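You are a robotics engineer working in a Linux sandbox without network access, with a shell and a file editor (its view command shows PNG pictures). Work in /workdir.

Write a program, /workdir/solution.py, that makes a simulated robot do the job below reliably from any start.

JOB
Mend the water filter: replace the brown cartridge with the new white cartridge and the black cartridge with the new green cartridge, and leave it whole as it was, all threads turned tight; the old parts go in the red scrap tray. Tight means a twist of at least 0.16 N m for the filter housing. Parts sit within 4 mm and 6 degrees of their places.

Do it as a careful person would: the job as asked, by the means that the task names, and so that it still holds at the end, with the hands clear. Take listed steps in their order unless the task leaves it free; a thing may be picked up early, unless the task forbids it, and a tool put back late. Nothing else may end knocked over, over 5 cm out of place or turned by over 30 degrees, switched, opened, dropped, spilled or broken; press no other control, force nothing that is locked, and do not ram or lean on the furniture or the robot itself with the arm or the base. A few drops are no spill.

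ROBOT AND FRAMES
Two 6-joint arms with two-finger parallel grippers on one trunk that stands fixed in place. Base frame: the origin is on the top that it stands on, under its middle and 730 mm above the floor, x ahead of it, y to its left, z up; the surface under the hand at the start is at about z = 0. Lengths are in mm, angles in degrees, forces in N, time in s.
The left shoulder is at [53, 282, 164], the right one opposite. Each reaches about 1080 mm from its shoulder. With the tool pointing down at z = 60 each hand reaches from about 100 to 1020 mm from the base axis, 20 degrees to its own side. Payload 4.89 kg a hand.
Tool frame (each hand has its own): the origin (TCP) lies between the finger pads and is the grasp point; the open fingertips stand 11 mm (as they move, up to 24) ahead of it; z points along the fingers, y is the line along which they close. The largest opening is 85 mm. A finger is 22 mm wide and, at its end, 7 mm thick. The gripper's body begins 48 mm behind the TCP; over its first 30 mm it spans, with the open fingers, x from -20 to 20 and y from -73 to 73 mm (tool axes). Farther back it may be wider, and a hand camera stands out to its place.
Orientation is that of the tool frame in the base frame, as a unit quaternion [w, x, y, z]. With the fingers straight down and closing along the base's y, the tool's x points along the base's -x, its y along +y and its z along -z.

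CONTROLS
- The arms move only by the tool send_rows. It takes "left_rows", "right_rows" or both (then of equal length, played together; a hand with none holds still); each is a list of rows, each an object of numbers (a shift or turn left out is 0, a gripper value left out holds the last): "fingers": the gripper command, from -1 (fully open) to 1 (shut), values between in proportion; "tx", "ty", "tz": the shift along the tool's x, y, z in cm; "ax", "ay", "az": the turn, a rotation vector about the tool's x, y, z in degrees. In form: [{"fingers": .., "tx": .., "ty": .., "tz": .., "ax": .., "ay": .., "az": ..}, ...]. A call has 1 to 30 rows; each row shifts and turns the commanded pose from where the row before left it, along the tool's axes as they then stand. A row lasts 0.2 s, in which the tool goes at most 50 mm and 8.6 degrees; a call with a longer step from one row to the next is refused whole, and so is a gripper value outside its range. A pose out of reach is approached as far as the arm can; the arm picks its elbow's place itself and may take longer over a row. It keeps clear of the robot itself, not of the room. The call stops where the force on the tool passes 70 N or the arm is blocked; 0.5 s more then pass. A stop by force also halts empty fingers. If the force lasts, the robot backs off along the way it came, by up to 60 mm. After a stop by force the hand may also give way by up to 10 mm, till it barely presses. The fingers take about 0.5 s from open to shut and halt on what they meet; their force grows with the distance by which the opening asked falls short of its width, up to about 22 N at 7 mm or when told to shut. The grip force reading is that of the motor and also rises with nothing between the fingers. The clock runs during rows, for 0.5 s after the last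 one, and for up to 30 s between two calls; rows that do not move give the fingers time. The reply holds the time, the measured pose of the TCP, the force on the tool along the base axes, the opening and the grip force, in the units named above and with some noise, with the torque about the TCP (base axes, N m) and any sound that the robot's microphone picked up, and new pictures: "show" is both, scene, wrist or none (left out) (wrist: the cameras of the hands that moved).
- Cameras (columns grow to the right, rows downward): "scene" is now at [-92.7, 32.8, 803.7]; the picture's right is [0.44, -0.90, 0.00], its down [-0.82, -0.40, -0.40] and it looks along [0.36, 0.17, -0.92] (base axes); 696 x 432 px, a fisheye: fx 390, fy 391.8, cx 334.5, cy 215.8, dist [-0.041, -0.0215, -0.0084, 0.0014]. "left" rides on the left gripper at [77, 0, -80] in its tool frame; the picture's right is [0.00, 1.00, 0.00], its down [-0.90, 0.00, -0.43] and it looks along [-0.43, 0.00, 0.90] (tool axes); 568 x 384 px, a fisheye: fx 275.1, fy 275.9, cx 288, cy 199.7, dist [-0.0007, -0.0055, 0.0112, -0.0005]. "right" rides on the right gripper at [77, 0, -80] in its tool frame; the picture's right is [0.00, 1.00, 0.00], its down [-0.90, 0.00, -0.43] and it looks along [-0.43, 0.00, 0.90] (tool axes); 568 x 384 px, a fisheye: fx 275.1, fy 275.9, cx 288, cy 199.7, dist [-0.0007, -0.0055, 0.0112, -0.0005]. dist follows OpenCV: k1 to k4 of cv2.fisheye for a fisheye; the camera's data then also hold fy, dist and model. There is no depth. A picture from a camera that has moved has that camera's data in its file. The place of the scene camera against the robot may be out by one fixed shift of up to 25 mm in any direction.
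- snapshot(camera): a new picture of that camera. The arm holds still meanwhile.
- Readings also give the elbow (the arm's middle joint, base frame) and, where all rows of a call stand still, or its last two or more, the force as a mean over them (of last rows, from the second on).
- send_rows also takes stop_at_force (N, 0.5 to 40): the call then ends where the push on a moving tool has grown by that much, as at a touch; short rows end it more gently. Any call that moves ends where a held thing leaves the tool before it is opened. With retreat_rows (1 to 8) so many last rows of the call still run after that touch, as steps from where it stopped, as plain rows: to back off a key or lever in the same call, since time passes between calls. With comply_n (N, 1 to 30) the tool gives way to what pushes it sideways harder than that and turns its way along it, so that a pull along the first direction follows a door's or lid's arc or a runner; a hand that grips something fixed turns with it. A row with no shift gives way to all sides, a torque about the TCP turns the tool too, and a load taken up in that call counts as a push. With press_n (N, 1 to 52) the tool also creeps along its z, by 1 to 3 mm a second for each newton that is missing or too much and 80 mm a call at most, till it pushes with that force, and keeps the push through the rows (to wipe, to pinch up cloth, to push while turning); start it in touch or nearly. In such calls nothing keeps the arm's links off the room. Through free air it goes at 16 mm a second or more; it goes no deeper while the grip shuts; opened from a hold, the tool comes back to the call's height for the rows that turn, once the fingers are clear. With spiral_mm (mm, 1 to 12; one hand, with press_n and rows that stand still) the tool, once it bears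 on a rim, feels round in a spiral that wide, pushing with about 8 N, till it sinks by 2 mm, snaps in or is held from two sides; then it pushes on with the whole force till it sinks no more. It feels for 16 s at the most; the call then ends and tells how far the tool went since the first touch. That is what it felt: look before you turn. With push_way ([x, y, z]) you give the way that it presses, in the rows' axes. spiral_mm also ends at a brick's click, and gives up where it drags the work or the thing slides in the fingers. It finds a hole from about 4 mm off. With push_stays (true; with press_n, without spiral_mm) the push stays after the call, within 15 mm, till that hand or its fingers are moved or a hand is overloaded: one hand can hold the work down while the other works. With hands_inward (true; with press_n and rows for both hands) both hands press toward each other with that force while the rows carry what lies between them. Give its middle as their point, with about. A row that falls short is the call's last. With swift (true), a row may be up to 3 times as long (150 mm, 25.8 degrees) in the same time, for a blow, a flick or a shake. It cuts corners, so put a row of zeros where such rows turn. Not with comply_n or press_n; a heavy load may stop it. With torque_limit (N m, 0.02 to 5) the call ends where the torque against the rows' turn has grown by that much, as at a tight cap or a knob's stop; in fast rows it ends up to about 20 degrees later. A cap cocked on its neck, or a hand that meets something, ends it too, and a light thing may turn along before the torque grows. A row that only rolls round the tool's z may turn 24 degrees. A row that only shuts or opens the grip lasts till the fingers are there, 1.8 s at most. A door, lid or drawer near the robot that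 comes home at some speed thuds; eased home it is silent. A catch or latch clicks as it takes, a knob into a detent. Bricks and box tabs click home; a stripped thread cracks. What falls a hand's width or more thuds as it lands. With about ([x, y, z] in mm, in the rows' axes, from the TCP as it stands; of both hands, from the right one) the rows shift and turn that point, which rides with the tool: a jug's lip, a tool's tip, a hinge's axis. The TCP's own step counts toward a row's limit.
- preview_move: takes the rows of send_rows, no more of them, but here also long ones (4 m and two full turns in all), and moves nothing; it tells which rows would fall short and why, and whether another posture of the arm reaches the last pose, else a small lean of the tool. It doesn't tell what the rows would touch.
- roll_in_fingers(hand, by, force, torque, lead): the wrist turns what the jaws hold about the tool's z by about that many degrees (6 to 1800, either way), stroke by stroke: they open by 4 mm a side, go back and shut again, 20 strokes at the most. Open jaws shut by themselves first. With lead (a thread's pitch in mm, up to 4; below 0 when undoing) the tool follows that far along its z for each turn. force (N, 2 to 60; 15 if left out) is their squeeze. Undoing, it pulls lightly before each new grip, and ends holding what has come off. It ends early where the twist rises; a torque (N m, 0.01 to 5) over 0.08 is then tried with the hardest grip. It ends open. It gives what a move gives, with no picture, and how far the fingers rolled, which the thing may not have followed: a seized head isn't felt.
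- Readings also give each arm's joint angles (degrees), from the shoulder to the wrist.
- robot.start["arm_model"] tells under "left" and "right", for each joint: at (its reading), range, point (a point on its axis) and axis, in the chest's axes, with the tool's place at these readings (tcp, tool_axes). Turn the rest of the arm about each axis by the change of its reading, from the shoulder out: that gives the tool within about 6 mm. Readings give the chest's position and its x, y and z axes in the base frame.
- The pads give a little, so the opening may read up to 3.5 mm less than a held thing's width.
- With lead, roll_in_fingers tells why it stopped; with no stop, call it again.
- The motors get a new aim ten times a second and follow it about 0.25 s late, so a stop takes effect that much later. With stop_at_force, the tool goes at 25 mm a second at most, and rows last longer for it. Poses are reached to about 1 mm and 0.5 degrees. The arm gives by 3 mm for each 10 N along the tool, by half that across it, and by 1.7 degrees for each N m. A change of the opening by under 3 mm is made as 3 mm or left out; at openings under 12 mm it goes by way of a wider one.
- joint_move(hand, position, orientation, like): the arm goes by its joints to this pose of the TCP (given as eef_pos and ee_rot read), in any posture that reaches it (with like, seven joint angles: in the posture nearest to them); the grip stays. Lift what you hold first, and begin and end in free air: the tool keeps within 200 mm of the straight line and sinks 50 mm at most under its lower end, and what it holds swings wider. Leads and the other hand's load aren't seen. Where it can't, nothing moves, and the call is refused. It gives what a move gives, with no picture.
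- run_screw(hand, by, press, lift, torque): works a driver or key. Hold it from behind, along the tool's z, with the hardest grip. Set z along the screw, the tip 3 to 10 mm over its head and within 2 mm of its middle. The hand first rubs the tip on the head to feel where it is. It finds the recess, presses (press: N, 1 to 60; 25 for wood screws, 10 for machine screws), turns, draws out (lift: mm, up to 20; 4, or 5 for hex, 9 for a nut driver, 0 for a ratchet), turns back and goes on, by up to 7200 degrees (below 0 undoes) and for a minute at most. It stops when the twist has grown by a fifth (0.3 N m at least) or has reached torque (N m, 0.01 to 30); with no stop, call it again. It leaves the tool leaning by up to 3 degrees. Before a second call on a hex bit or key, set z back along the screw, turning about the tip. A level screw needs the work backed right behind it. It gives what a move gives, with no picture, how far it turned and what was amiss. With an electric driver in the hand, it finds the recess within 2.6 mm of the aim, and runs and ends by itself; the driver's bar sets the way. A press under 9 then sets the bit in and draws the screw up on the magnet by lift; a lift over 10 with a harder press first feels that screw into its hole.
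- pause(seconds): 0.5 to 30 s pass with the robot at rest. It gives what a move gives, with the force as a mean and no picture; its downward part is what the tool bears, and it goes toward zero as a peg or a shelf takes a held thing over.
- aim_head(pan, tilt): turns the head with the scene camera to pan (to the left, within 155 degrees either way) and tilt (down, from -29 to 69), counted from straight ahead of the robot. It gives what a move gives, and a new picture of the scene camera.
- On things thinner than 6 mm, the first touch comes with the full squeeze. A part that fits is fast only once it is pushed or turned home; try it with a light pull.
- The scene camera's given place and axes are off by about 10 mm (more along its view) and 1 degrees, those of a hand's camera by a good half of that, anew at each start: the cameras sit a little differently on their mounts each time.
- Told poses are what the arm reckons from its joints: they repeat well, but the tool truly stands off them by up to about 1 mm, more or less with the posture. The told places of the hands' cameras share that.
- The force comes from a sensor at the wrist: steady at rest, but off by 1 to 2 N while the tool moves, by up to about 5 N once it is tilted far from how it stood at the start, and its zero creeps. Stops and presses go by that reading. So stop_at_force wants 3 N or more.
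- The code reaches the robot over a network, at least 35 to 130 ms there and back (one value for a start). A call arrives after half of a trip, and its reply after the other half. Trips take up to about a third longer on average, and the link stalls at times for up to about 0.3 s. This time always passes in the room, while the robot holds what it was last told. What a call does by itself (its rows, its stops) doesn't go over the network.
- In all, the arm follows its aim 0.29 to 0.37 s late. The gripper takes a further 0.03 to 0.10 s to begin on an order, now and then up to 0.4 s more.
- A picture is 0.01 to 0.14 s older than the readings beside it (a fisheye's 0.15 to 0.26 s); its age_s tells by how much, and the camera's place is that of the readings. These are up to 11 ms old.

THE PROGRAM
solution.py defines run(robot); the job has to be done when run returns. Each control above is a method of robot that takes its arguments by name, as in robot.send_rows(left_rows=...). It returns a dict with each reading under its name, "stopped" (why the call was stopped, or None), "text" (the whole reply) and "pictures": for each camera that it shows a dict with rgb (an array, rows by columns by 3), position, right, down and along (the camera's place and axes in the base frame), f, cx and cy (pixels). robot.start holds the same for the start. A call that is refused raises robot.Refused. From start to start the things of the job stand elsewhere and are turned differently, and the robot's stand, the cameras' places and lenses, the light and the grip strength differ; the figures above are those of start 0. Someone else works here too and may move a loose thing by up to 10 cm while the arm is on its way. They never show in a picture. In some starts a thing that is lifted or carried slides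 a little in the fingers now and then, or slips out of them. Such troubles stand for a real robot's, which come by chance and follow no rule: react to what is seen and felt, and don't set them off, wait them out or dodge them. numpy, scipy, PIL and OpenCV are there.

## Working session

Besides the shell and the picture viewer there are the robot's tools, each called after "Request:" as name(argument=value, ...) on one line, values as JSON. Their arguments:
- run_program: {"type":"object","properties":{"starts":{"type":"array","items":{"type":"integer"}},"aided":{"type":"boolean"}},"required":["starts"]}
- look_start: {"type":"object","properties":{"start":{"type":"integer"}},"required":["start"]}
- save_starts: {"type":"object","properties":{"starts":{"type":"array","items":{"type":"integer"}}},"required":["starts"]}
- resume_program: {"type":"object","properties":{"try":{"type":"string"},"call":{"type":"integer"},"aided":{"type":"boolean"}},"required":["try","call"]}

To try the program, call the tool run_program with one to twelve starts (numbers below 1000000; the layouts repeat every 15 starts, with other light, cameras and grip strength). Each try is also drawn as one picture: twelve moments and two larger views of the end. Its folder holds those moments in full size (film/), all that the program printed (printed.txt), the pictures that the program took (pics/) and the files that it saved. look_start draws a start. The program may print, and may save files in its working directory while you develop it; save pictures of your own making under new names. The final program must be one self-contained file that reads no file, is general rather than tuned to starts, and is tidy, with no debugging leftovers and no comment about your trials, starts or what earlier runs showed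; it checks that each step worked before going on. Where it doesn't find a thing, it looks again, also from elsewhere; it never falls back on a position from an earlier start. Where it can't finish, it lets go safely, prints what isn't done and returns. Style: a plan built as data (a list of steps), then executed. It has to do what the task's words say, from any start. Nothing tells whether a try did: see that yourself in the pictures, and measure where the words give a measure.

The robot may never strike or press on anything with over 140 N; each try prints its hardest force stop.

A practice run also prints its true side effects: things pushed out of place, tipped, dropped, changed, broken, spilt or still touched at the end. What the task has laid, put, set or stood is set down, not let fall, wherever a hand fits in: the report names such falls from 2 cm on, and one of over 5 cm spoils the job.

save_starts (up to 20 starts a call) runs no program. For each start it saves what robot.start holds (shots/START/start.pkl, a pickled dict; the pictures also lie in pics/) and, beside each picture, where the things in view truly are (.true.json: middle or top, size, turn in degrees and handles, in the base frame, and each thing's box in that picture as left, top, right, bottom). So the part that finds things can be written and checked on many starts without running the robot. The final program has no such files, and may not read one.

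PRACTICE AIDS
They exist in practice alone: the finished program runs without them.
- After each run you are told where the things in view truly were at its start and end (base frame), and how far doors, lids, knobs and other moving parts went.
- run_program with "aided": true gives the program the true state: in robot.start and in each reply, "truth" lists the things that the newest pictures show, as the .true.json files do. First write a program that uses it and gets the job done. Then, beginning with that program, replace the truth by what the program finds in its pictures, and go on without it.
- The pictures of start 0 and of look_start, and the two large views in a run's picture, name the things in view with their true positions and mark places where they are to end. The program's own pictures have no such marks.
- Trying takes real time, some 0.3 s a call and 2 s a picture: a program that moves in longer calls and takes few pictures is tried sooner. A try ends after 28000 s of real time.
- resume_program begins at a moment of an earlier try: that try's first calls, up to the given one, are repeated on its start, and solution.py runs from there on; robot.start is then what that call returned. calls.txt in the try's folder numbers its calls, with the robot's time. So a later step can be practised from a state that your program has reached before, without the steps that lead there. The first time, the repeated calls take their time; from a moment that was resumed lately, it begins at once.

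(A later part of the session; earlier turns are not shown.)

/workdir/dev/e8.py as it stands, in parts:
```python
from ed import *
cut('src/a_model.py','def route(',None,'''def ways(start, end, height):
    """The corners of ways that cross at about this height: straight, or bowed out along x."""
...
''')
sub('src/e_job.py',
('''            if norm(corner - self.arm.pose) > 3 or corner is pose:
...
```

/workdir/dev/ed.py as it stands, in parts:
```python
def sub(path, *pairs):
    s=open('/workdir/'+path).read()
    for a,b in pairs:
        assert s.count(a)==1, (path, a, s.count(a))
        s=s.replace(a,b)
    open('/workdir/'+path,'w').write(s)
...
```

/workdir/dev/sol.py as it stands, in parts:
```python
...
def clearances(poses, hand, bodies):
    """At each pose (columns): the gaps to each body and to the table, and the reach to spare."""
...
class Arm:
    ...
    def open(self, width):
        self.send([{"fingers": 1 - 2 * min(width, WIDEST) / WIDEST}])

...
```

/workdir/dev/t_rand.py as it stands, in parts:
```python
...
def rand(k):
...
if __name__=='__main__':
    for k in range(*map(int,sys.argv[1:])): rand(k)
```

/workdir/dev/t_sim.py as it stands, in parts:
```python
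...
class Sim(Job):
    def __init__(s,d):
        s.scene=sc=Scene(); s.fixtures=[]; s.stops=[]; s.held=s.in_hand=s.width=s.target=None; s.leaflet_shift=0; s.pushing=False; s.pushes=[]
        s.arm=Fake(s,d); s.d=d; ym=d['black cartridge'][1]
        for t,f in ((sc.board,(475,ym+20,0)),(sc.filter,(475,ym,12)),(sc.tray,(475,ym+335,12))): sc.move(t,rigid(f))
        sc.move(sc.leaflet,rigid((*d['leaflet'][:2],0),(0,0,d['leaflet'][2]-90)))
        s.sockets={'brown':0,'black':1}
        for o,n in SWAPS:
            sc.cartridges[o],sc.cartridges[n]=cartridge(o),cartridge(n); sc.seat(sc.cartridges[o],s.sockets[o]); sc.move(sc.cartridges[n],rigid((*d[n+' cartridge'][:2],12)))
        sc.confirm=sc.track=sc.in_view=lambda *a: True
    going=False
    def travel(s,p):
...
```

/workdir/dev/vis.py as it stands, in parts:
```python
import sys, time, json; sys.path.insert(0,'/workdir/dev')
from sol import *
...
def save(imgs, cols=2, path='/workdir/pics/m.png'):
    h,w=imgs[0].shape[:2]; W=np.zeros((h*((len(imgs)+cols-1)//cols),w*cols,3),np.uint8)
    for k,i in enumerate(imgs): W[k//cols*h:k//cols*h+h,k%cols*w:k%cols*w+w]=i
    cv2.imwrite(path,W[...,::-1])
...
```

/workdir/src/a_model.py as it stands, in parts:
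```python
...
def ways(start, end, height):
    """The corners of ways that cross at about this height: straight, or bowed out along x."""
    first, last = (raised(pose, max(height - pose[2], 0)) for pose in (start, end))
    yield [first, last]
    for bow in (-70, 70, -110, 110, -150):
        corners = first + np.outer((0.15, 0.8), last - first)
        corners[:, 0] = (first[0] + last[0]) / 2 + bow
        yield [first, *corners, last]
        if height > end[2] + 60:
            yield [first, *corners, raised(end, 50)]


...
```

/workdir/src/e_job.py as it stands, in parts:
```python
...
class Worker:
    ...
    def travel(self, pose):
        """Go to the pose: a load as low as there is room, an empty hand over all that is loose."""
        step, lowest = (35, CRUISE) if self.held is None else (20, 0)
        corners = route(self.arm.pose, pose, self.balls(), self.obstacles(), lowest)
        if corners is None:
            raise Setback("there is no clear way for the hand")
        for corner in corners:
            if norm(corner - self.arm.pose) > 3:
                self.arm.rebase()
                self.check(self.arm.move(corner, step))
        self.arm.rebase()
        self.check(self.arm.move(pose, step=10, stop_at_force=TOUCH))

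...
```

Request:
run_program(starts=[56,60,62,64,65,67,68,69], aided=true)

```text
start 56: the program ran to its end; ended at 754 s after 456 calls; force stops 0; side effects: none; picture: runs/027_start56/film.png
truly, at the start (base frame, mm): white cartridge middle [608.0, -323.0, 60.0], turned 166.0 degrees; green cartridge middle [462.0, -192.0, 60.0], turned 125.0 degrees; pink cartridge middle [475.0, 125.0, 96.0], turned 90.0 degrees; filter housing middle [475.0, -55.0, 111.0], turned 90.0 degrees; filter housing middle [475.0, 35.0, 111.0], turned 90.0 degrees; filter housing middle [475.0, 125.0, 111.0], turned 90.0 degrees; brown cartridge middle [475.0, -55.0, 96.0], turned 90.0 degrees; black cartridge middle [475.0, 35.0, 96.0], turned 90.0 degrees; purifier scrap top [475.0, 370.0, 16.0], turned 90.0 degrees; water filter base middle [475.0, 56.0, 75.0], turned 90.0 degrees; red scrap tray middle [475.0, 370.0, 30.0], turned 90.0 degrees; grey board middle [475.0, 55.0, 10.0], turned 90.0 degrees; filter leaflet middle [186.0, -31.0, 133.0], turned 87.0 degrees
truly, at the end (base frame, mm): white cartridge middle [474.0, -57.0, 96.0], turned -135.0 degrees; green cartridge middle [474.0, 33.0, 96.0], turned 155.0 degrees; pink cartridge middle [475.0, 124.0, 96.0], turned 90.0 degrees; filter housing middle [473.0, -56.0, 111.0], turned -163.0 degrees; filter housing middle [474.0, 34.0, 111.0], turned 116.0 degrees; filter housing middle [474.0, 124.0, 111.0], turned 90.0 degrees; brown cartridge middle [435.0, 360.0, 64.0], turned 19.0 degrees; black cartridge middle [516.0, 331.0, 64.0], turned 74.0 degrees; purifier scrap top [475.0, 370.0, 16.0], turned 90.0 degrees; water filter base middle [474.0, 55.0, 75.0], turned 90.0 degrees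; filter leaflet middle [185.0, -30.0, 133.0], turned 87.0 degrees; grey board middle [475.0, 55.0, 10.0], turned 90.0 degrees
Trying again: the brown cartridge slipped out of the fingers
Trying again: the housing 2 slipped out of the fingers
The filter is mended.

start 60: the program ran to its end; ended at 774 s after 450 calls; force stops 0; side effects: none; picture: runs/027_start60/film.png
truly, at the start (base frame, mm): white cartridge middle [592.0, -331.0, 60.0], turned -174.0 degrees; green cartridge middle [461.0, -173.0, 60.0], turned -120.0 degrees; pink cartridge middle [475.0, 125.0, 96.0], turned 90.0 degrees; filter housing middle [475.0, -55.0, 111.0], turned 90.0 degrees; filter housing middle [475.0, 35.0, 111.0], turned 90.0 degrees; filter housing middle [475.0, 125.0, 111.0], turned 90.0 degrees; brown cartridge middle [475.0, -55.0, 96.0], turned 90.0 degrees; black cartridge middle [475.0, 35.0, 96.0], turned 90.0 degrees; purifier scrap top [475.0, 370.0, 16.0], turned 90.0 degrees; water filter base middle [475.0, 56.0, 75.0], turned 90.0 degrees; red scrap tray middle [475.0, 370.0, 30.0], turned 90.0 degrees; grey board middle [475.0, 55.0, 10.0], turned 90.0 degrees; filter leaflet middle [192.0, 130.0, 133.0], turned 88.0 degrees
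truly, at the end (base frame, mm): white cartridge middle [474.0, -55.0, 96.0], turned -174.0 degrees; green cartridge middle [475.0, 35.0, 96.0], turned -125.0 degrees; pink cartridge middle [475.0, 124.0, 96.0], turned 90.0 degrees; filter housing middle [474.0, -56.0, 111.0], turned 22.0 degrees; filter housing middle [475.0, 34.0, 111.0], turned -158.0 degrees; filter housing middle [475.0, 124.0, 111.0], turned 90.0 degrees; brown cartridge middle [437.0, 357.0, 64.0], turned 76.0 degrees; black cartridge middle [546.0, 328.0, 64.0], turned -59.0 degrees; purifier scrap top [475.0, 370.0, 16.0], turned 90.0 degrees; water filter base middle [475.0, 55.0, 75.0], turned 90.0 degrees; filter leaflet middle [192.0, 130.0, 133.0], turned 88.0 degrees; grey board middle [475.0, 55.0, 10.0], turned 90.0 degrees
Trying again: the housing 1 slipped out of the fingers
Trying again: the green cartridge slipped out of the fingers
Trying again: the housing 2 slipped out of the fingers
The filter is mended.

start 62: the program ran to its end; ended at 889 s after 523 calls; force stops 0; side effects: none; picture: runs/027_start62/film.png
truly, at the start (base frame, mm): white cartridge middle [609.0, -250.0, 60.0], turned -162.0 degrees; green cartridge middle [460.0, -279.0, 60.0], turned -134.0 degrees; pink cartridge middle [475.0, 125.0, 96.0], turned 90.0 degrees; filter housing middle [475.0, -55.0, 111.0], turned 90.0 degrees; filter housing middle [475.0, 35.0, 111.0], turned 90.0 degrees; filter housing middle [475.0, 125.0, 111.0], turned 90.0 degrees; brown cartridge middle [475.0, -55.0, 96.0], turned 90.0 degrees; black cartridge middle [475.0, 35.0, 96.0], turned 90.0 degrees; purifier scrap top [475.0, 370.0, 16.0], turned 90.0 degrees; red scrap tray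 middle [475.0, 370.0, 30.0], turned 90.0 degrees; water filter base middle [475.0, 56.0, 75.0], turned 90.0 degrees; grey board middle [475.0, 55.0, 10.0], turned 90.0 degrees
truly, at the end (base frame, mm): white cartridge middle [473.0, -56.0, 96.0], turned 158.0 degrees; green cartridge middle [473.0, 34.0, 96.0], turned -104.0 degrees; pink cartridge middle [475.0, 124.0, 96.0], turned 90.0 degrees; filter housing middle [474.0, -56.0, 111.0], turned -75.0 degrees; filter housing middle [474.0, 34.0, 111.0], turned -149.0 degrees; filter housing middle [475.0, 124.0, 111.0], turned 90.0 degrees; brown cartridge middle [437.0, 357.0, 64.0], turned 126.0 degrees; black cartridge middle [517.0, 329.0, 64.0], turned 4.0 degrees; purifier scrap top [475.0, 370.0, 16.0], turned 90.0 degrees; water filter base middle [474.0, 56.0, 75.0], turned 90.0 degrees; filter leaflet middle [175.0, -24.0, 133.0], turned 93.0 degrees; grey board middle [475.0, 55.0, 10.0], turned 90.0 degrees
Trying again: the housing 1 slipped out of the fingers
Trying again: there is no clear way for the hand
Trying again: the brown cartridge slipped out of the fingers
Trying again: the white cartridge slipped out of the fingers
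Trying again: the black cartridge slipped out of the fingers
The filter is mended.

start 64: the program ran to its end; ended at 1085 s after 581 calls; force stops 0; side effects: none; picture: runs/027_start64/film.png
truly, at the start (base frame, mm): white cartridge middle [424.0, -292.0, 60.0], turned -117.0 degrees; green cartridge middle [607.0, -252.0, 60.0], turned -167.0 degrees; pink cartridge middle [475.0, 25.0, 96.0], turned 90.0 degrees; filter housing middle [475.0, -155.0, 111.0], turned 90.0 degrees; filter housing middle [475.0, -65.0, 111.0], turned 90.0 degrees; filter housing middle [475.0, 25.0, 111.0], turned 90.0 degrees; brown cartridge middle [475.0, -155.0, 96.0], turned 90.0 degrees; black cartridge middle [475.0, -65.0, 96.0], turned 90.0 degrees; purifier scrap top [475.0, 270.0, 16.0], turned 90.0 degrees; red scrap tray middle [475.0, 270.0, 30.0], turned 90.0 degrees; water filter base middle [475.0, -44.0, 75.0], turned 90.0 degrees; grey board middle [475.0, -45.0, 10.0], turned 90.0 degrees; filter leaflet middle [181.0, -2.0, 133.0], turned 85.0 degrees
truly, at the end (base frame, mm): white cartridge middle [474.0, -156.0, 96.0], turned -123.0 degrees; green cartridge middle [474.0, -66.0, 96.0], turned -168.0 degrees; pink cartridge middle [475.0, 24.0, 96.0], turned 90.0 degrees; filter housing middle [474.0, -156.0, 111.0], turned 12.0 degrees; filter housing middle [474.0, -66.0, 111.0], turned -107.0 degrees; filter housing middle [475.0, 24.0, 111.0], turned 90.0 degrees; brown cartridge middle [436.0, 256.0, 64.0], turned 89.0 degrees; black cartridge middle [543.0, 231.0, 64.0], turned 89.0 degrees; purifier scrap top [475.0, 270.0, 16.0], turned 90.0 degrees; water filter base middle [475.0, -45.0, 75.0], turned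 90.0 degrees; filter leaflet middle [176.0, 1.0, 133.0], turned 86.0 degrees; grey board middle [475.0, -45.0, 10.0], turned 90.0 degrees; red scrap tray middle [475.0, 270.0, 30.0], turned 90.0 degrees
Trying again: the white cartridge slipped out of the fingers
Trying again: the housing 1 slipped out of the fingers
Trying again: the housing 2 slipped out of the fingers
Trying again: the housing 2 is not where it was
Trying again: the housing 2 does not stand where it was put
Trying again: the green cartridge slipped out of the fingers
The filter is mended.

start 65: the program ran to its end; ended at 847 s after 489 calls; force stops 0; side effects: none; picture: runs/027_start65/film.png
truly, at the start (base frame, mm): white cartridge middle [593.0, -82.0, 60.0], turned 15.0 degrees; green cartridge middle [485.0, -206.0, 60.0], turned -151.0 degrees; pink cartridge middle [475.0, 125.0, 96.0], turned 90.0 degrees; filter housing middle [475.0, -55.0, 111.0], turned 90.0 degrees; filter housing middle [475.0, 35.0, 111.0], turned 90.0 degrees; filter housing middle [475.0, 125.0, 111.0], turned 90.0 degrees; brown cartridge middle [475.0, -55.0, 96.0], turned 90.0 degrees; black cartridge middle [475.0, 35.0, 96.0], turned 90.0 degrees; purifier scrap top [475.0, 370.0, 16.0], turned 90.0 degrees; red scrap tray middle [475.0, 370.0, 30.0], turned 90.0 degrees; water filter base middle [475.0, 56.0, 75.0], turned 90.0 degrees; grey board middle [475.0, 55.0, 10.0], turned 90.0 degrees; filter leaflet middle [178.0, 17.0, 133.0], turned 86.0 degrees
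truly, at the end (base frame, mm): white cartridge middle [473.0, -55.0, 96.0], turned 15.0 degrees; green cartridge middle [474.0, 34.0, 96.0], turned 156.0 degrees; pink cartridge middle [475.0, 124.0, 96.0], turned 90.0 degrees; filter housing middle [474.0, -56.0, 111.0], turned 118.0 degrees; filter housing middle [474.0, 34.0, 111.0], turned 126.0 degrees; filter housing middle [475.0, 124.0, 111.0], turned 90.0 degrees; brown cartridge middle [433.0, 359.0, 64.0], turned 15.0 degrees; black cartridge middle [515.0, 332.0, 64.0], turned -86.0 degrees; purifier scrap top [475.0, 370.0, 16.0], turned 90.0 degrees; water filter base middle [474.0, 56.0, 75.0], turned 90.0 degrees; filter leaflet middle [178.0, 17.0, 133.0], turned 86.0 degrees; grey board middle [475.0, 55.0, 10.0], turned 90.0 degrees
Trying again: the housing 1 slipped out of the fingers
Trying again: the housing 2 slipped out of the fingers
Trying again: the black cartridge slipped out of the fingers
Trying again: the green cartridge slipped out of the fingers
Trying again: the housing 2 slipped out of the fingers
The filter is mended.

start 67: the program ran to its end; ended at 338 s after 117 calls; force stops 0; side effects: none; picture: runs/027_start67/film.png
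truly, at the start (base frame, mm): white cartridge middle [532.0, -321.0, 60.0], turned -67.0 degrees; green cartridge middle [432.0, -267.0, 60.0], turned -22.0 degrees; pink cartridge middle [475.0, 25.0, 96.0], turned 90.0 degrees; filter housing middle [475.0, -155.0, 111.0], turned 90.0 degrees; filter housing middle [475.0, -65.0, 111.0], turned 90.0 degrees; filter housing middle [475.0, 25.0, 111.0], turned 90.0 degrees; brown cartridge middle [475.0, -155.0, 96.0], turned 90.0 degrees; black cartridge middle [475.0, -65.0, 96.0], turned 90.0 degrees; purifier scrap top [475.0, 270.0, 16.0], turned 90.0 degrees; water filter base middle [475.0, -44.0, 75.0], turned 90.0 degrees; red scrap tray middle [475.0, 270.0, 30.0], turned 90.0 degrees; grey board middle [475.0, -45.0, 10.0], turned 90.0 degrees; filter leaflet middle [198.0, -106.0, 133.0], turned 89.0 degrees
truly, at the end (base frame, mm): white cartridge middle [532.0, -321.0, 60.0], turned -67.0 degrees; green cartridge middle [432.0, -267.0, 60.0], turned -22.0 degrees; pink cartridge middle [474.0, 25.0, 96.0], turned 90.0 degrees; filter housing middle [522.0, -161.0, 167.0], turned -143.0 degrees; filter housing middle [474.0, -65.0, 111.0], turned 90.0 degrees; filter housing middle [474.0, 25.0, 111.0], turned 90.0 degrees; brown cartridge middle [481.0, -156.0, 98.0], turned 89.0 degrees; black cartridge middle [474.0, -65.0, 96.0], turned 90.0 degrees; purifier scrap top [475.0, 270.0, 16.0], turned 90.0 degrees; water filter base middle [474.0, -44.0, 75.0], turned 90.0 degrees; filter leaflet middle [198.0, -106.0, 133.0], turned 89.0 degrees; grey board middle [475.0, -45.0, 10.0], turned 90.0 degrees
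Trying again: the housing 1 slipped out of the fingers
Could not unscrew the housing of the brown cartridge and stand it by: not to be seen: housing 1.
Not done: unscrew the housing of the brown cartridge and stand it by; put the brown cartridge in the scrap tray; fit the white cartridge; put the housing over the white cartridge; tighten the housing of the white cartridge; unscrew the housing of the black cartridge and stand it by; put the black cartridge in the scrap tray; fit the green cartridge; put the housing over the green cartridge; tighten the housing of the green cartridge; put the leaflet back if it was slid aside; take the hand clear and look the work over.

start 68: the program ran to its end; ended at 416 s after 231 calls; force stops 0; side effects: none; picture: runs/027_start68/film.png
truly, at the start (base frame, mm): white cartridge middle [579.0, -297.0, 60.0], turned -145.0 degrees; green cartridge middle [571.0, -33.0, 60.0], turned -9.0 degrees; pink cartridge middle [475.0, 25.0, 96.0], turned 90.0 degrees; filter housing middle [475.0, -155.0, 111.0], turned 90.0 degrees; filter housing middle [475.0, -65.0, 111.0], turned 90.0 degrees; filter housing middle [475.0, 25.0, 111.0], turned 90.0 degrees; brown cartridge middle [475.0, -155.0, 96.0], turned 90.0 degrees; black cartridge middle [475.0, -65.0, 96.0], turned 90.0 degrees; purifier scrap top [475.0, 270.0, 16.0], turned 90.0 degrees; red scrap tray middle [475.0, 270.0, 30.0], turned 90.0 degrees; water filter base middle [475.0, -43.0, 75.0], turned 90.0 degrees; grey board middle [475.0, -45.0, 10.0], turned 90.0 degrees; filter leaflet middle [187.0, -35.0, 133.0], turned 91.0 degrees
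truly, at the end (base frame, mm): white cartridge middle [395.0, -295.0, 30.0], turned -134.0 degrees; green cartridge middle [571.0, -33.0, 60.0], turned -9.0 degrees; pink cartridge middle [475.0, 25.0, 96.0], turned 90.0 degrees; filter housing middle [377.0, -58.0, 75.0], turned -150.0 degrees; filter housing middle [475.0, -65.0, 111.0], turned 90.0 degrees; filter housing middle [475.0, 25.0, 111.0], turned 90.0 degrees; brown cartridge middle [461.0, 256.0, 64.0], turned 89.0 degrees; black cartridge middle [475.0, -65.0, 96.0], turned 90.0 degrees; purifier scrap top [475.0, 270.0, 16.0], turned 90.0 degrees; water filter base middle [475.0, -43.0, 75.0], turned 90.0 degrees; filter leaflet middle [187.0, -35.0, 133.0], turned 91.0 degrees; grey board middle [475.0, -45.0, 10.0], turned 90.0 degrees
Trying again: the housing 1 slipped out of the fingers
Trying again: the white cartridge slipped out of the fingers
Trying again: the white cartridge slipped out of the fingers
Trying again: there was no room to take the white cartridge
Trying again: the white cartridge does not stand where it was put
Trying again: there is no clear way for the hand
Trying again: there is no clear way for the hand
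Could not fit the white cartridge: there is no clear way for the hand.
Not done: fit the white cartridge; put the housing over the white cartridge; tighten the housing of the white cartridge; unscrew the housing of the black cartridge and stand it by; put the black cartridge in the scrap tray; fit the green cartridge; put the housing over the green cartridge; tighten the housing of the green cartridge; put the leaflet back if it was slid aside; take the hand clear and look the work over.

start 69: the program ran to its end; ended at 903 s after 517 calls; force stops 0; side effects: none; picture: runs/027_start69/film.png
truly, at the start (base frame, mm): white cartridge middle [534.0, -398.0, 60.0], turned -76.0 degrees; green cartridge middle [573.0, -114.0, 60.0], turned 133.0 degrees; pink cartridge middle [475.0, 75.0, 96.0], turned 90.0 degrees; filter housing middle [475.0, -105.0, 111.0], turned 90.0 degrees; filter housing middle [475.0, -15.0, 111.0], turned 90.0 degrees; filter housing middle [475.0, 75.0, 111.0], turned 90.0 degrees; brown cartridge middle [475.0, -105.0, 96.0], turned 90.0 degrees; black cartridge middle [475.0, -15.0, 96.0], turned 90.0 degrees; purifier scrap top [475.0, 320.0, 16.0], turned 90.0 degrees; water filter base middle [475.0, 6.0, 75.0], turned 90.0 degrees; red scrap tray middle [475.0, 320.0, 30.0], turned 90.0 degrees; grey board middle [475.0, 5.0, 10.0], turned 90.0 degrees; filter leaflet middle [174.0, 107.0, 133.0], turned 92.0 degrees
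truly, at the end (base frame, mm): white cartridge middle [475.0, -105.0, 96.0], turned -98.0 degrees; green cartridge middle [475.0, -15.0, 96.0], turned 120.0 degrees; pink cartridge middle [475.0, 74.0, 96.0], turned 90.0 degrees; filter housing middle [474.0, -106.0, 111.0], turned -93.0 degrees; filter housing middle [474.0, -16.0, 111.0], turned -169.0 degrees; filter housing middle [475.0, 74.0, 111.0], turned 90.0 degrees; brown cartridge middle [462.0, 305.0, 34.0], turned 60.0 degrees; black cartridge middle [544.0, 361.0, 64.0], turned -1.0 degrees; purifier scrap top [475.0, 320.0, 16.0], turned 90.0 degrees; water filter base middle [475.0, 6.0, 75.0], turned 90.0 degrees; filter leaflet middle [174.0, 107.0, 133.0], turned 92.0 degrees; grey board middle [475.0, 5.0, 10.0], turned 90.0 degrees; red scrap tray middle [475.0, 320.0, 30.0], turned 90.0 degrees
Trying again: the housing 1 slipped out of the fingers
Trying again: the housing 1 is not where it was
Trying again: the housing 1 slipped out of the fingers
Trying again: the brown cartridge slipped out of the fingers
Trying again: the white cartridge slipped out of the fingers
Trying again: the black cartridge slipped out of the fingers
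The filter is mended.
```

```bash
cd /workdir; grep -h -A1 "########" runs/027_*/log.txt | grep "####" | wc -l; grep -h "@@.*truth" runs/027_*/log.txt | grep "133.0" | cut -c1-120 | awk 'NR%3==2' | head -12; echo; grep -n "########\|@@\|!!\|best_grasp\|LOWER\|confirm" runs/027_start68/log.txt | tail -32 | cut -c1-170; echo; tail -42 runs/027_start68/log.txt | cut -c1-150; grep -B12 "no clear way" runs/027_start62/log.txt | cut -c1-170 | head -30
```

```text
24
   @@ (array([185.7, -31.4,   0. ]), 0) truth [([186.0, -31.0, 133.0], 0)]
     @@ (array([194.5, 132.4,   0.5]), 0) truth [([192.0, 130.0, 133.0], 0)]
   @@ (array([173.9, -22.9,   0. ]), 0) truth [([175.0, -24.0, 133.0], 0)]
         @@ (array([185.1,  52.3,   0. ]), 0) truth [([184.0, 54.0, 133.0], 0)]
     @@ (array([176.7,  23.1,  -9. ]), 0) truth [([178.0, 17.0, 133.0], 0)]
   @@ (array([ 201. , -108.1,    0. ]), 0) truth [([198.0, -106.0, 133.0], 0)]
     @@ (array([167.6, 109.5,  -5.1]), 0) truth [([174.0, 107.0, 133.0], 0)]

202:    !! travel Setback the white cartridge slipped out of the fingers
203:  !! set_down Setback the white cartridge slipped out of the fingers
210:       @@ (array([ 471.3, -264. ,   32.8]), 90) truth [([471.0, -265.0, 30.0], 90)]
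213:    best_grasp white cartridge Goal -> ([ 455.  -268.9   47.7 -163.3  -15. ], 38) cpu 0.7
220:      confirm white cartridge True n132 s0.91 [ 471.2 -265.    31.9] d [-0.1 -1.  -0.9] err [0.2 0.  1.9] tilt 90 lean 88.3 rise -17.6
223:      confirm white cartridge True n138 s0.88 [ 470.7 -264.9   31.4] d [-0.5  0.1 -0.5] err [-0.3  0.1  1.4] tilt 90 lean 89.2 rise -17.2
233:      !! travel Setback the white cartridge slipped out of the fingers
234:    !! set_down Setback the white cartridge slipped out of the fingers
242:         @@ (array([ 448.2, -248.3,   33. ]), 87) truth [([447.0, -248.0, 30.0], 90)]
243:    best_grasp white cartridge Goal -> (None, 38) cpu 0.1
244:    best_grasp housing 1 Goal -> ([ 406.4 -310.3  144.5 -135.     0. ], 43.0) cpu 0.3
247:      best_grasp housing 1 Goal -> ([ 406.4 -310.3  144.5 -135.     0. ], 43.0) cpu 0.3
255:        confirm housing 1 True n106 s0.84 [ 401.5 -312.1   75. ] d [0. 0. 0.] err [ 0.5 -0.1  0. ] tilt 0 lean 0.0 rise -36.0
258:        confirm housing 1 True n108 s0.84 [ 401.5 -312.    75. ] d [0.  0.1 0. ] err [0.5 0.  0. ] tilt 0 lean 0.0 rise -36.0
273:        LOWER [377.9 -57.5 145.  -45.   -0.2] 25.0 ()
280:      confirm housing 1 True n104 s0.83 [377.4 -57.9  75. ] d [-0.6 -0.7  0. ] err [0.4 0.1 0. ] tilt 0 lean 0.0 rise -36.0
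286:    best_grasp white cartridge Goal -> ([ 414.7 -253.9   40.4    9.5    0. ], 38) cpu 2.9
293:      confirm white cartridge True n123 s0.94 [ 446.7 -248.4   32.5] d [-1.5 -0.1 -0.5] err [-0.3 -0.4  2.5] tilt 90 lean 92.0 rise -13.9
296:      confirm white cartridge True n93 s0.89 [ 447.3 -248.6   32. ] d [ 0.7 -0.3 -0.5] err [ 0.3 -0.6  2. ] tilt 90 lean 90.0 rise -16.0
309:      LOWER [ 370.9 -271.8   38.9  -45.    -0.2] 25.0 ()
316:    confirm white cartridge True n133 s0.93 [ 394.4 -295.2   32.5] d [-0.2  0.9  0.7] err [-0.6 -0.2  2.5] tilt 90 lean 92.0 rise -13.8
322:    best_grasp white cartridge Goal -> ([ 418.7 -318.9   40.3  135.6    0. ], 38) cpu 12.3
329:      confirm white cartridge True n125 s0.95 [ 395.6 -296.    32.3] d [ 1.3 -0.9 -0.2] err [ 0.6 -1.   2.3] tilt 90 lean 88.1 rise -17.2
332:      confirm white cartridge True n96 s0.93 [ 395.2 -295.2   31.8] d [-0.5  0.8 -0.6] err [ 0.2 -0.2  1.8] tilt 90 lean 89.7 rise -16.5
341:      !! travel Setback there is no clear way for the hand
342:    !! set_down Setback there is no clear way for the hand
351:      !! travel Setback there is no clear way for the hand
352:    !! set_down Setback there is no clear way for the hand
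354:  !! bring Unfinished there is no clear way for the hand
355:!! bring Unfinished there is no clear way for the hand
359:    !! travel Setback there is no clear way for the hand
360:  !! set_down Setback there is no clear way for the hand

      confirm white cartridge True n96 s0.93 [ 395.2 -295.2   31.8] d [-0.5  0.8 -0.6] err [ 0.2 -0.2  1.8] tilt 90 lean 89.7 rise -16.5
    GRIP white cartridge 38
      > t388.5 1  [ 419.4 -318.6   39.6 -224.5    0.1] F [-0.3 -0.4  0.2] T 0.000 w 38.2  
    LIFT white cartridge
      > t390.0 4  [ 419.2 -318.5   67.8 -224.5    0.1] F [-0.2  0.  -0.7] T -0.010 w 38.2  
      > t391.1 picture [ 419.2 -318.5   67.7 -224.5    0.1]
      track_held white cartridge None n121 s0.13 (still n62 s0.52) [ 395.  -295.1   59.9] d [0. 0. 0.] err [-0.  -0.1  1.9] tilt 90 lean 89.7 rise -16
    SET_DOWN white cartridge Goal
      TRAVEL [ 392.4 -353.5  121.2 -105.    89.9]
      !! travel Setback there is no clear way for the hand
    !! set_down Setback there is no clear way for the hand
    BACK_OFF
    FIND
    LIFT white cartridge
      > t395.4 4  [ 418.8 -318.6   96.2 -224.5    0.1] F [ 0.1 -0.2 -0.3] T -0.010 w 37.4  
      > t396.4 picture [ 418.8 -318.6   96.  -224.5    0.1]
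      track_held white cartridge None n104 s0.14 (still n48 s0.42) [ 394.6 -295.2   88.2] d [0. 0. 0.] err [ 0.6 -0.2  2.2] tilt 90 lean 89.7 rise -16
    SET_DOWN white cartridge Goal
      TRAVEL [ 392.4 -353.5  121.2 -105.    89.9]
      !! travel Setback there is no clear way for the hand
    !! set_down Setback there is no clear way for the hand
    BACK_OFF
  !! bring Unfinished there is no clear way for the hand
!! bring Unfinished there is no clear way for the hand
LET_GO_SAFELY
  SET_DOWN white cartridge Goal
    TRAVEL [ 392.4 -353.5  121.2 -105.    89.9]
    !! travel Setback there is no clear way for the hand
  !! set_down Setback there is no clear way for the hand
  > t405.0 17 {'stop_at_force': 4.0} [ 419.6 -318.8   39.8 -224.5    0.1] F [0.3 0.2 1.2] T 0.020 w 37.4 stopped in row 17 : touch 
  RELEASE
    > t406.1 1  [ 419.6 -318.8   39.8 -224.5    0.1] F [-0.1  0.2  0.5] T 0.020 w 58.7  
  BACK_OFF
    RELEASE
      > t407.2 1  [ 419.6 -318.8   39.8 -224.5    0.1] F [0.1 0.1 0.4] T 0.030 w 78.8  
    > t408.9 5  [ 419.  -318.6   94.4 -224.5    0.3] F [-0.2  0.1 -0.2] T -0.010 w 78.8  
  FIND leaflet
  TRAVEL [430. -60. 430.   0.   5.]
    > t410.1 3  [ 418.8 -318.6  180.2 -224.5    0.3] F [-0.2  0.3  0.1] T 0.000 w 78.8  
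    > t414.6 19  [430.  -58.7 428.5  -0.3   4.8] F [-0.1  0.   0.3] T -0.020 w 78.8  
    > t415.5 1 {'stop_at_force': 4.0} [430.1 -60.  430.6   0.2   4.8] F [-0.2  0.1  0.3] T 0.010 w 78.8  
END cpu 44
    confirm housing 1 True n135 s0.79 [354.9 -97.7  47.2] d [ 0.  0. -0.] err [-0.1  1.3  2.2] tilt 86 lean 85.2 rise -6.0
    > t124.0 10 {'stop_at_force': 4.0} [355.  -97.6  47.6  14.2   0.1] F [-0.4  0.4  0.4] T 0.010 w 79.1  
    > t125.0 picture [355.1 -97.6  47.6  14.2   0.1]
    confirm housing 1 True n98 s0.63 [355.4 -97.7  45.3] d [ 0.5  0.  -1.9] err [0.4 1.3 0.3] tilt 86 lean 84.5 rise -8.7
  GRIP housing 1 58
    > t127.8 1  [355.  -97.5  46.   14.4   0.1] F [-0.1  0.1  0.4] T 0.010 w 54.7  
  LIFT housing 1
    > t129.2 4  [355.2 -97.5  73.9  14.3  -0. ] F [-0.7  0.1 -1.2] T -0.010 w 54.7  
    > t130.2 picture [355.2 -97.4  73.8  14.2   0.1]
    track_held housing 1 None n132 s0.13 (still n96 s0.41) [355.6 -97.6  73.1] d [0. 0. 0.] err [0.6 0.4 0.1] tilt 86 lean 84.5 rise -8.7
  SET_DOWN housing 1 Goal
    TRAVEL [ 373.2 -310.6  103.4  -90.    84.6]
    !! travel Setback there is no clear way for the hand
  !! set_down Setback there is no clear way for the hand
```

```bash
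cd /workdir && grep -A6 "########" runs/027_start67/log.txt | cut -c1-160; python3 -c "
from PIL import Image
a=Image.open('runs/027_start67/film.png'); print(a.size); w,h=a.size; a.crop((0,int(h*0.58),w,h)).save('pics/m.png')"
```

```text
      ######## drop housing 1 foot [ 507.4 -157.7  174.1]
      > t102.3 3  [ 524.6 -159.9  305.  -190.4   -0.2] F [-0.7  0.1 -0.2] T 0.000 w 56.4  
    !! travel Setback the housing 1 slipped out of the fingers
  !! set_down Setback the housing 1 slipped out of the fingers
  BACK_OFF
    RELEASE
      > t106.8 1  [ 524.3 -160.   305.  -190.4   -0.2] F [-0.5  0.  -0.3] T 0.010 w 76.4  
(1280, 1000)
```

View /workdir/pics/m.png

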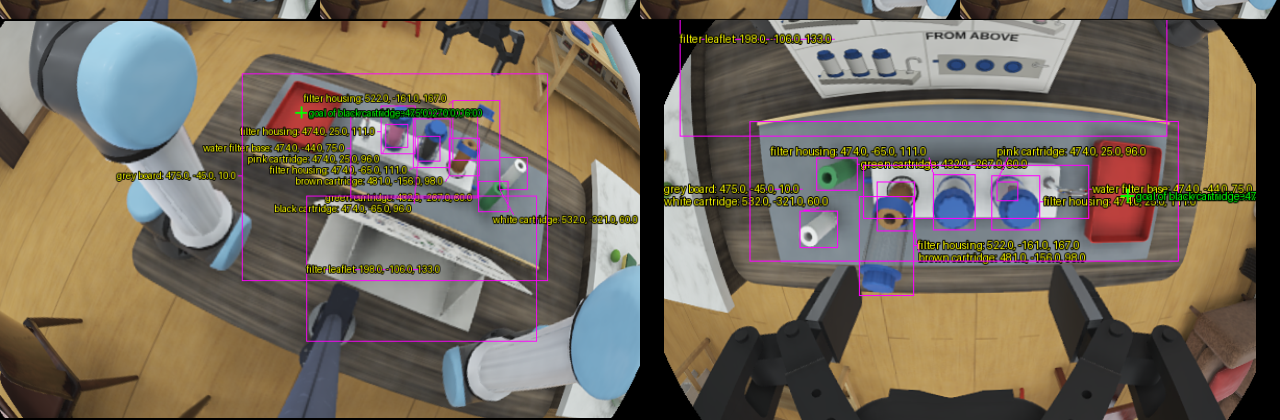

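```bash
cd /workdir && python3 - <<'EOF'
import sys; sys.path.insert(0,'dev')
from ed import *
sub('src/a_model.py',
('''    """The corners of ways that cross at about this height: straight, or bowed out along x."""
''','''    """The corners of ways that cross at about this height: straight, upright, or bowed out along x."""
'''),
('''    yield [first, last]
''','''    yield [first, last]
    if max(abs(first[4]), abs(last[4])) > 35:
        yield [first, np.r_[first[:4], 0], np.r_[last[:4], 0], last]
'''))
sub('src/e_job.py',
('''        if corners is None:
            raise''','''        if corners is None:
            self.stops.append(pose)
            raise'''))
EOF
dev/build.sh dev/debug.py dev/x_drops.py; cd dev; sed -i 's/for k in range(\*map(int,sys.argv\[1:\])): rand(k)/for k in range(*map(int,sys.argv[1:])): rand(k)/' t_rand.py; python3 - <<'EOF'
import sys; sys.path.insert(0,'/workdir/dev')
from ed import *
sub('dev/t_sim.py',("        sc.confirm=sc.track=sc.in_view=lambda *a: True\n","        sc.confirm=sc.track=sc.in_view=lambda *a: True\n"))
EOF
(timeout 570 python3 t_rand.py 1 80 2 > /tmp/a.txt & timeout 570 python3 t_rand.py 81 160 2 > /tmp/b.txt; wait); cat /tmp/a.txt /tmp/b.txt | wc -l; grep -h FAIL /tmp/a.txt /tmp/b.txt | cut -c1-210; grep -h " ok " /tmp/a.txt /tmp/b.txt | grep -c "does not stand"
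```

```text
1794 solution.py
52
29 14 FAIL unscrew the housing of the bro: there is no room to take the housing 1 and set it down housing 1 lies at [ 576. -130.] 267  high 0 {}  0s
37 7 FAIL unscrew the housing of the bla: there is no room to take the housing 2 and set it down housing 2 lies at [ 383. -105.] 260  high 104 {} ['there was no room to take '] 8s
47 2 FAIL fit the white cartridge: there is no clear way for the hand white cartridge lies at [ 613. -169.] 166  high 92 {} ['there is no clear way for ', 'there is no clear way for '] 21s
49 4 FAIL fit the green cartridge: there is no room to take the green cartridge and set it down green cartridge lies at [ 664. -145.] 92  high 97 {}  8s
59 14 FAIL unscrew the housing of the bro: the housing 1 does not stand where it was put housing 1 lies at [ 442. -260.] 347  high 0 {} ['there is no clear way for ', 'there is no clear way for '] 12s
83 8 FAIL put the housing over the green: there is no clear way for the hand housing 2 lies at [ 483. -312.] 272  high 97 {} ['there is no clear way for ', 'there is no clear way for '] 36s
89 14 FAIL put the housing over the white: there is no clear way for the hand housing 1 lies at [ 590. -315.] 282  high 97 {} ['the housing 1 does not sta', 'there is no clear way for '] 78s
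117 12 FAIL unscrew the housing of the bla: there is no room to take the housing 2 and set it down housing 2 lies at [569.  78.] 100  high 97 {}  6s
0
```

```bash
cd /workdir/dev && cat > t_way.py <<'EOF'
from t_rand import *
import sol
_r=sol.route
def r(start,end,hand,bodies,lowest):
    c=_r(start,end,hand,bodies,lowest)
    if c is None:
        names=[b.name for b in bodies]+['table','reach']; g=clearances([start,end],hand,bodies)
        sys.stderr.write(f'no way {start.round()} -> {end.round()} '+str({n:x.round().tolist() for n,x in zip(names,g) if x.min()<8})+'\n')
    return c
sol.route=r
for k in map(int,sys.argv[1:]): rand(k)
EOF
(python3 t_way.py 47 59 > /tmp/a.txt 2>&1 & python3 t_way.py 83 89 > /tmp/b.txt 2>&1; wait); cat /tmp/a.txt /tmp/b.txt | cut -c1-200
```

```text
no way [ 580. -160.   68.  -14.    0.] -> [ 364. -329.  122. -105.   90.] {}
no way [ 580. -160.   96.  -14.    0.] -> [ 557. -231.  122.  -75.   90.] {}
no way [ 580. -160.  124.  -14.    0.] -> [ 532. -255.  122.  -60.   90.] {}
no way [ 580. -160.  152.  -14.    0.] -> [ 560. -254.  122.  -45.   90.] {'leaflet': [26.0, 6.0]}
no way [ 580. -160.  180.  -14.    0.] -> [ 532. -205.  122.  -60.   90.] {'leaflet': [29.0, 5.0]}
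47 2 FAIL fit the white cartridge: there is no clear way for the hand white cartridge lies at [ 613. -169.] 166  high 92 {} ['there is no clear way for ', 'there is no clear way for '] 15s
no way [ 476. -268.   75.  167.    0.] -> [ 384. -346.  137. -105.   90.] {'white cartridge': [1.0, 92.0]}
no way [ 476. -268.  103.  167.    0.] -> [ 410. -370.  137. -120.   90.] {'white cartridge': [0.0, 119.0]}
no way [ 476. -268.  131.  167.    0.] -> [ 384. -346.  137. -105.   90.] {'white cartridge': [6.0, 92.0]}
59 14 FAIL unscrew the housing of the bro: the housing 1 does not stand where it was put housing 1 lies at [ 442. -260.] 347  high 0 {} ['there is no clear way for ', 'there is no clear way for '] 10s
no way [ 484. -329.   69.   92.    0.] -> [ 406. -362.  120. -105.   90.] {}
no way [ 484. -329.   97.   92.    0.] -> [ 434. -388.  120. -105.   90.] {}
no way [ 484. -329.  125.   92.    0.] -> [ 378. -337.  120. -105.   90.] {}
no way [ 484. -329.  153.   92.    0.] -> [ 517. -311.  120.  -60.   90.] {}
no way [ 484. -329.  181.   92.    0.] -> [ 489. -362.  120.  -45.   90.] {}
83 8 FAIL put the housing over the green: there is no clear way for the hand housing 2 lies at [ 483. -312.] 272  high 97 {} ['there is no clear way for ', 'there is no clear way for '] 25s
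no way [ 542. -313.   75.  135.    0.] -> [ 402. -368.  103. -105.   90.] {}
no way [ 542. -313.  103.  135.    0.] -> [ 429. -393.  103. -105.   90.] {}
no way [ 542. -313.  131.  135.    0.] -> [ 374. -342.  103. -105.   90.] {}
no way [ 542. -313.  159.  135.    0.] -> [ 402. -317.  103. -105.   90.] {}
89 14 FAIL put the housing over the white: there is no clear way for the hand housing 1 lies at [ 590. -315.] 282  high 97 {} ['the housing 1 does not sta', 'there is no clear way for '] 68s
```

```bash
cd /workdir; ls; wc -l src/*.py
```

```text
__pycache__
dev
pics
runs
shots
solution.py
src
src_bak_026
start0
  451 src/a_model.py
  218 src/b_vision.py
  292 src/c_scene.py
  149 src/d_arm.py
  563 src/e_job.py
 1673 total
```

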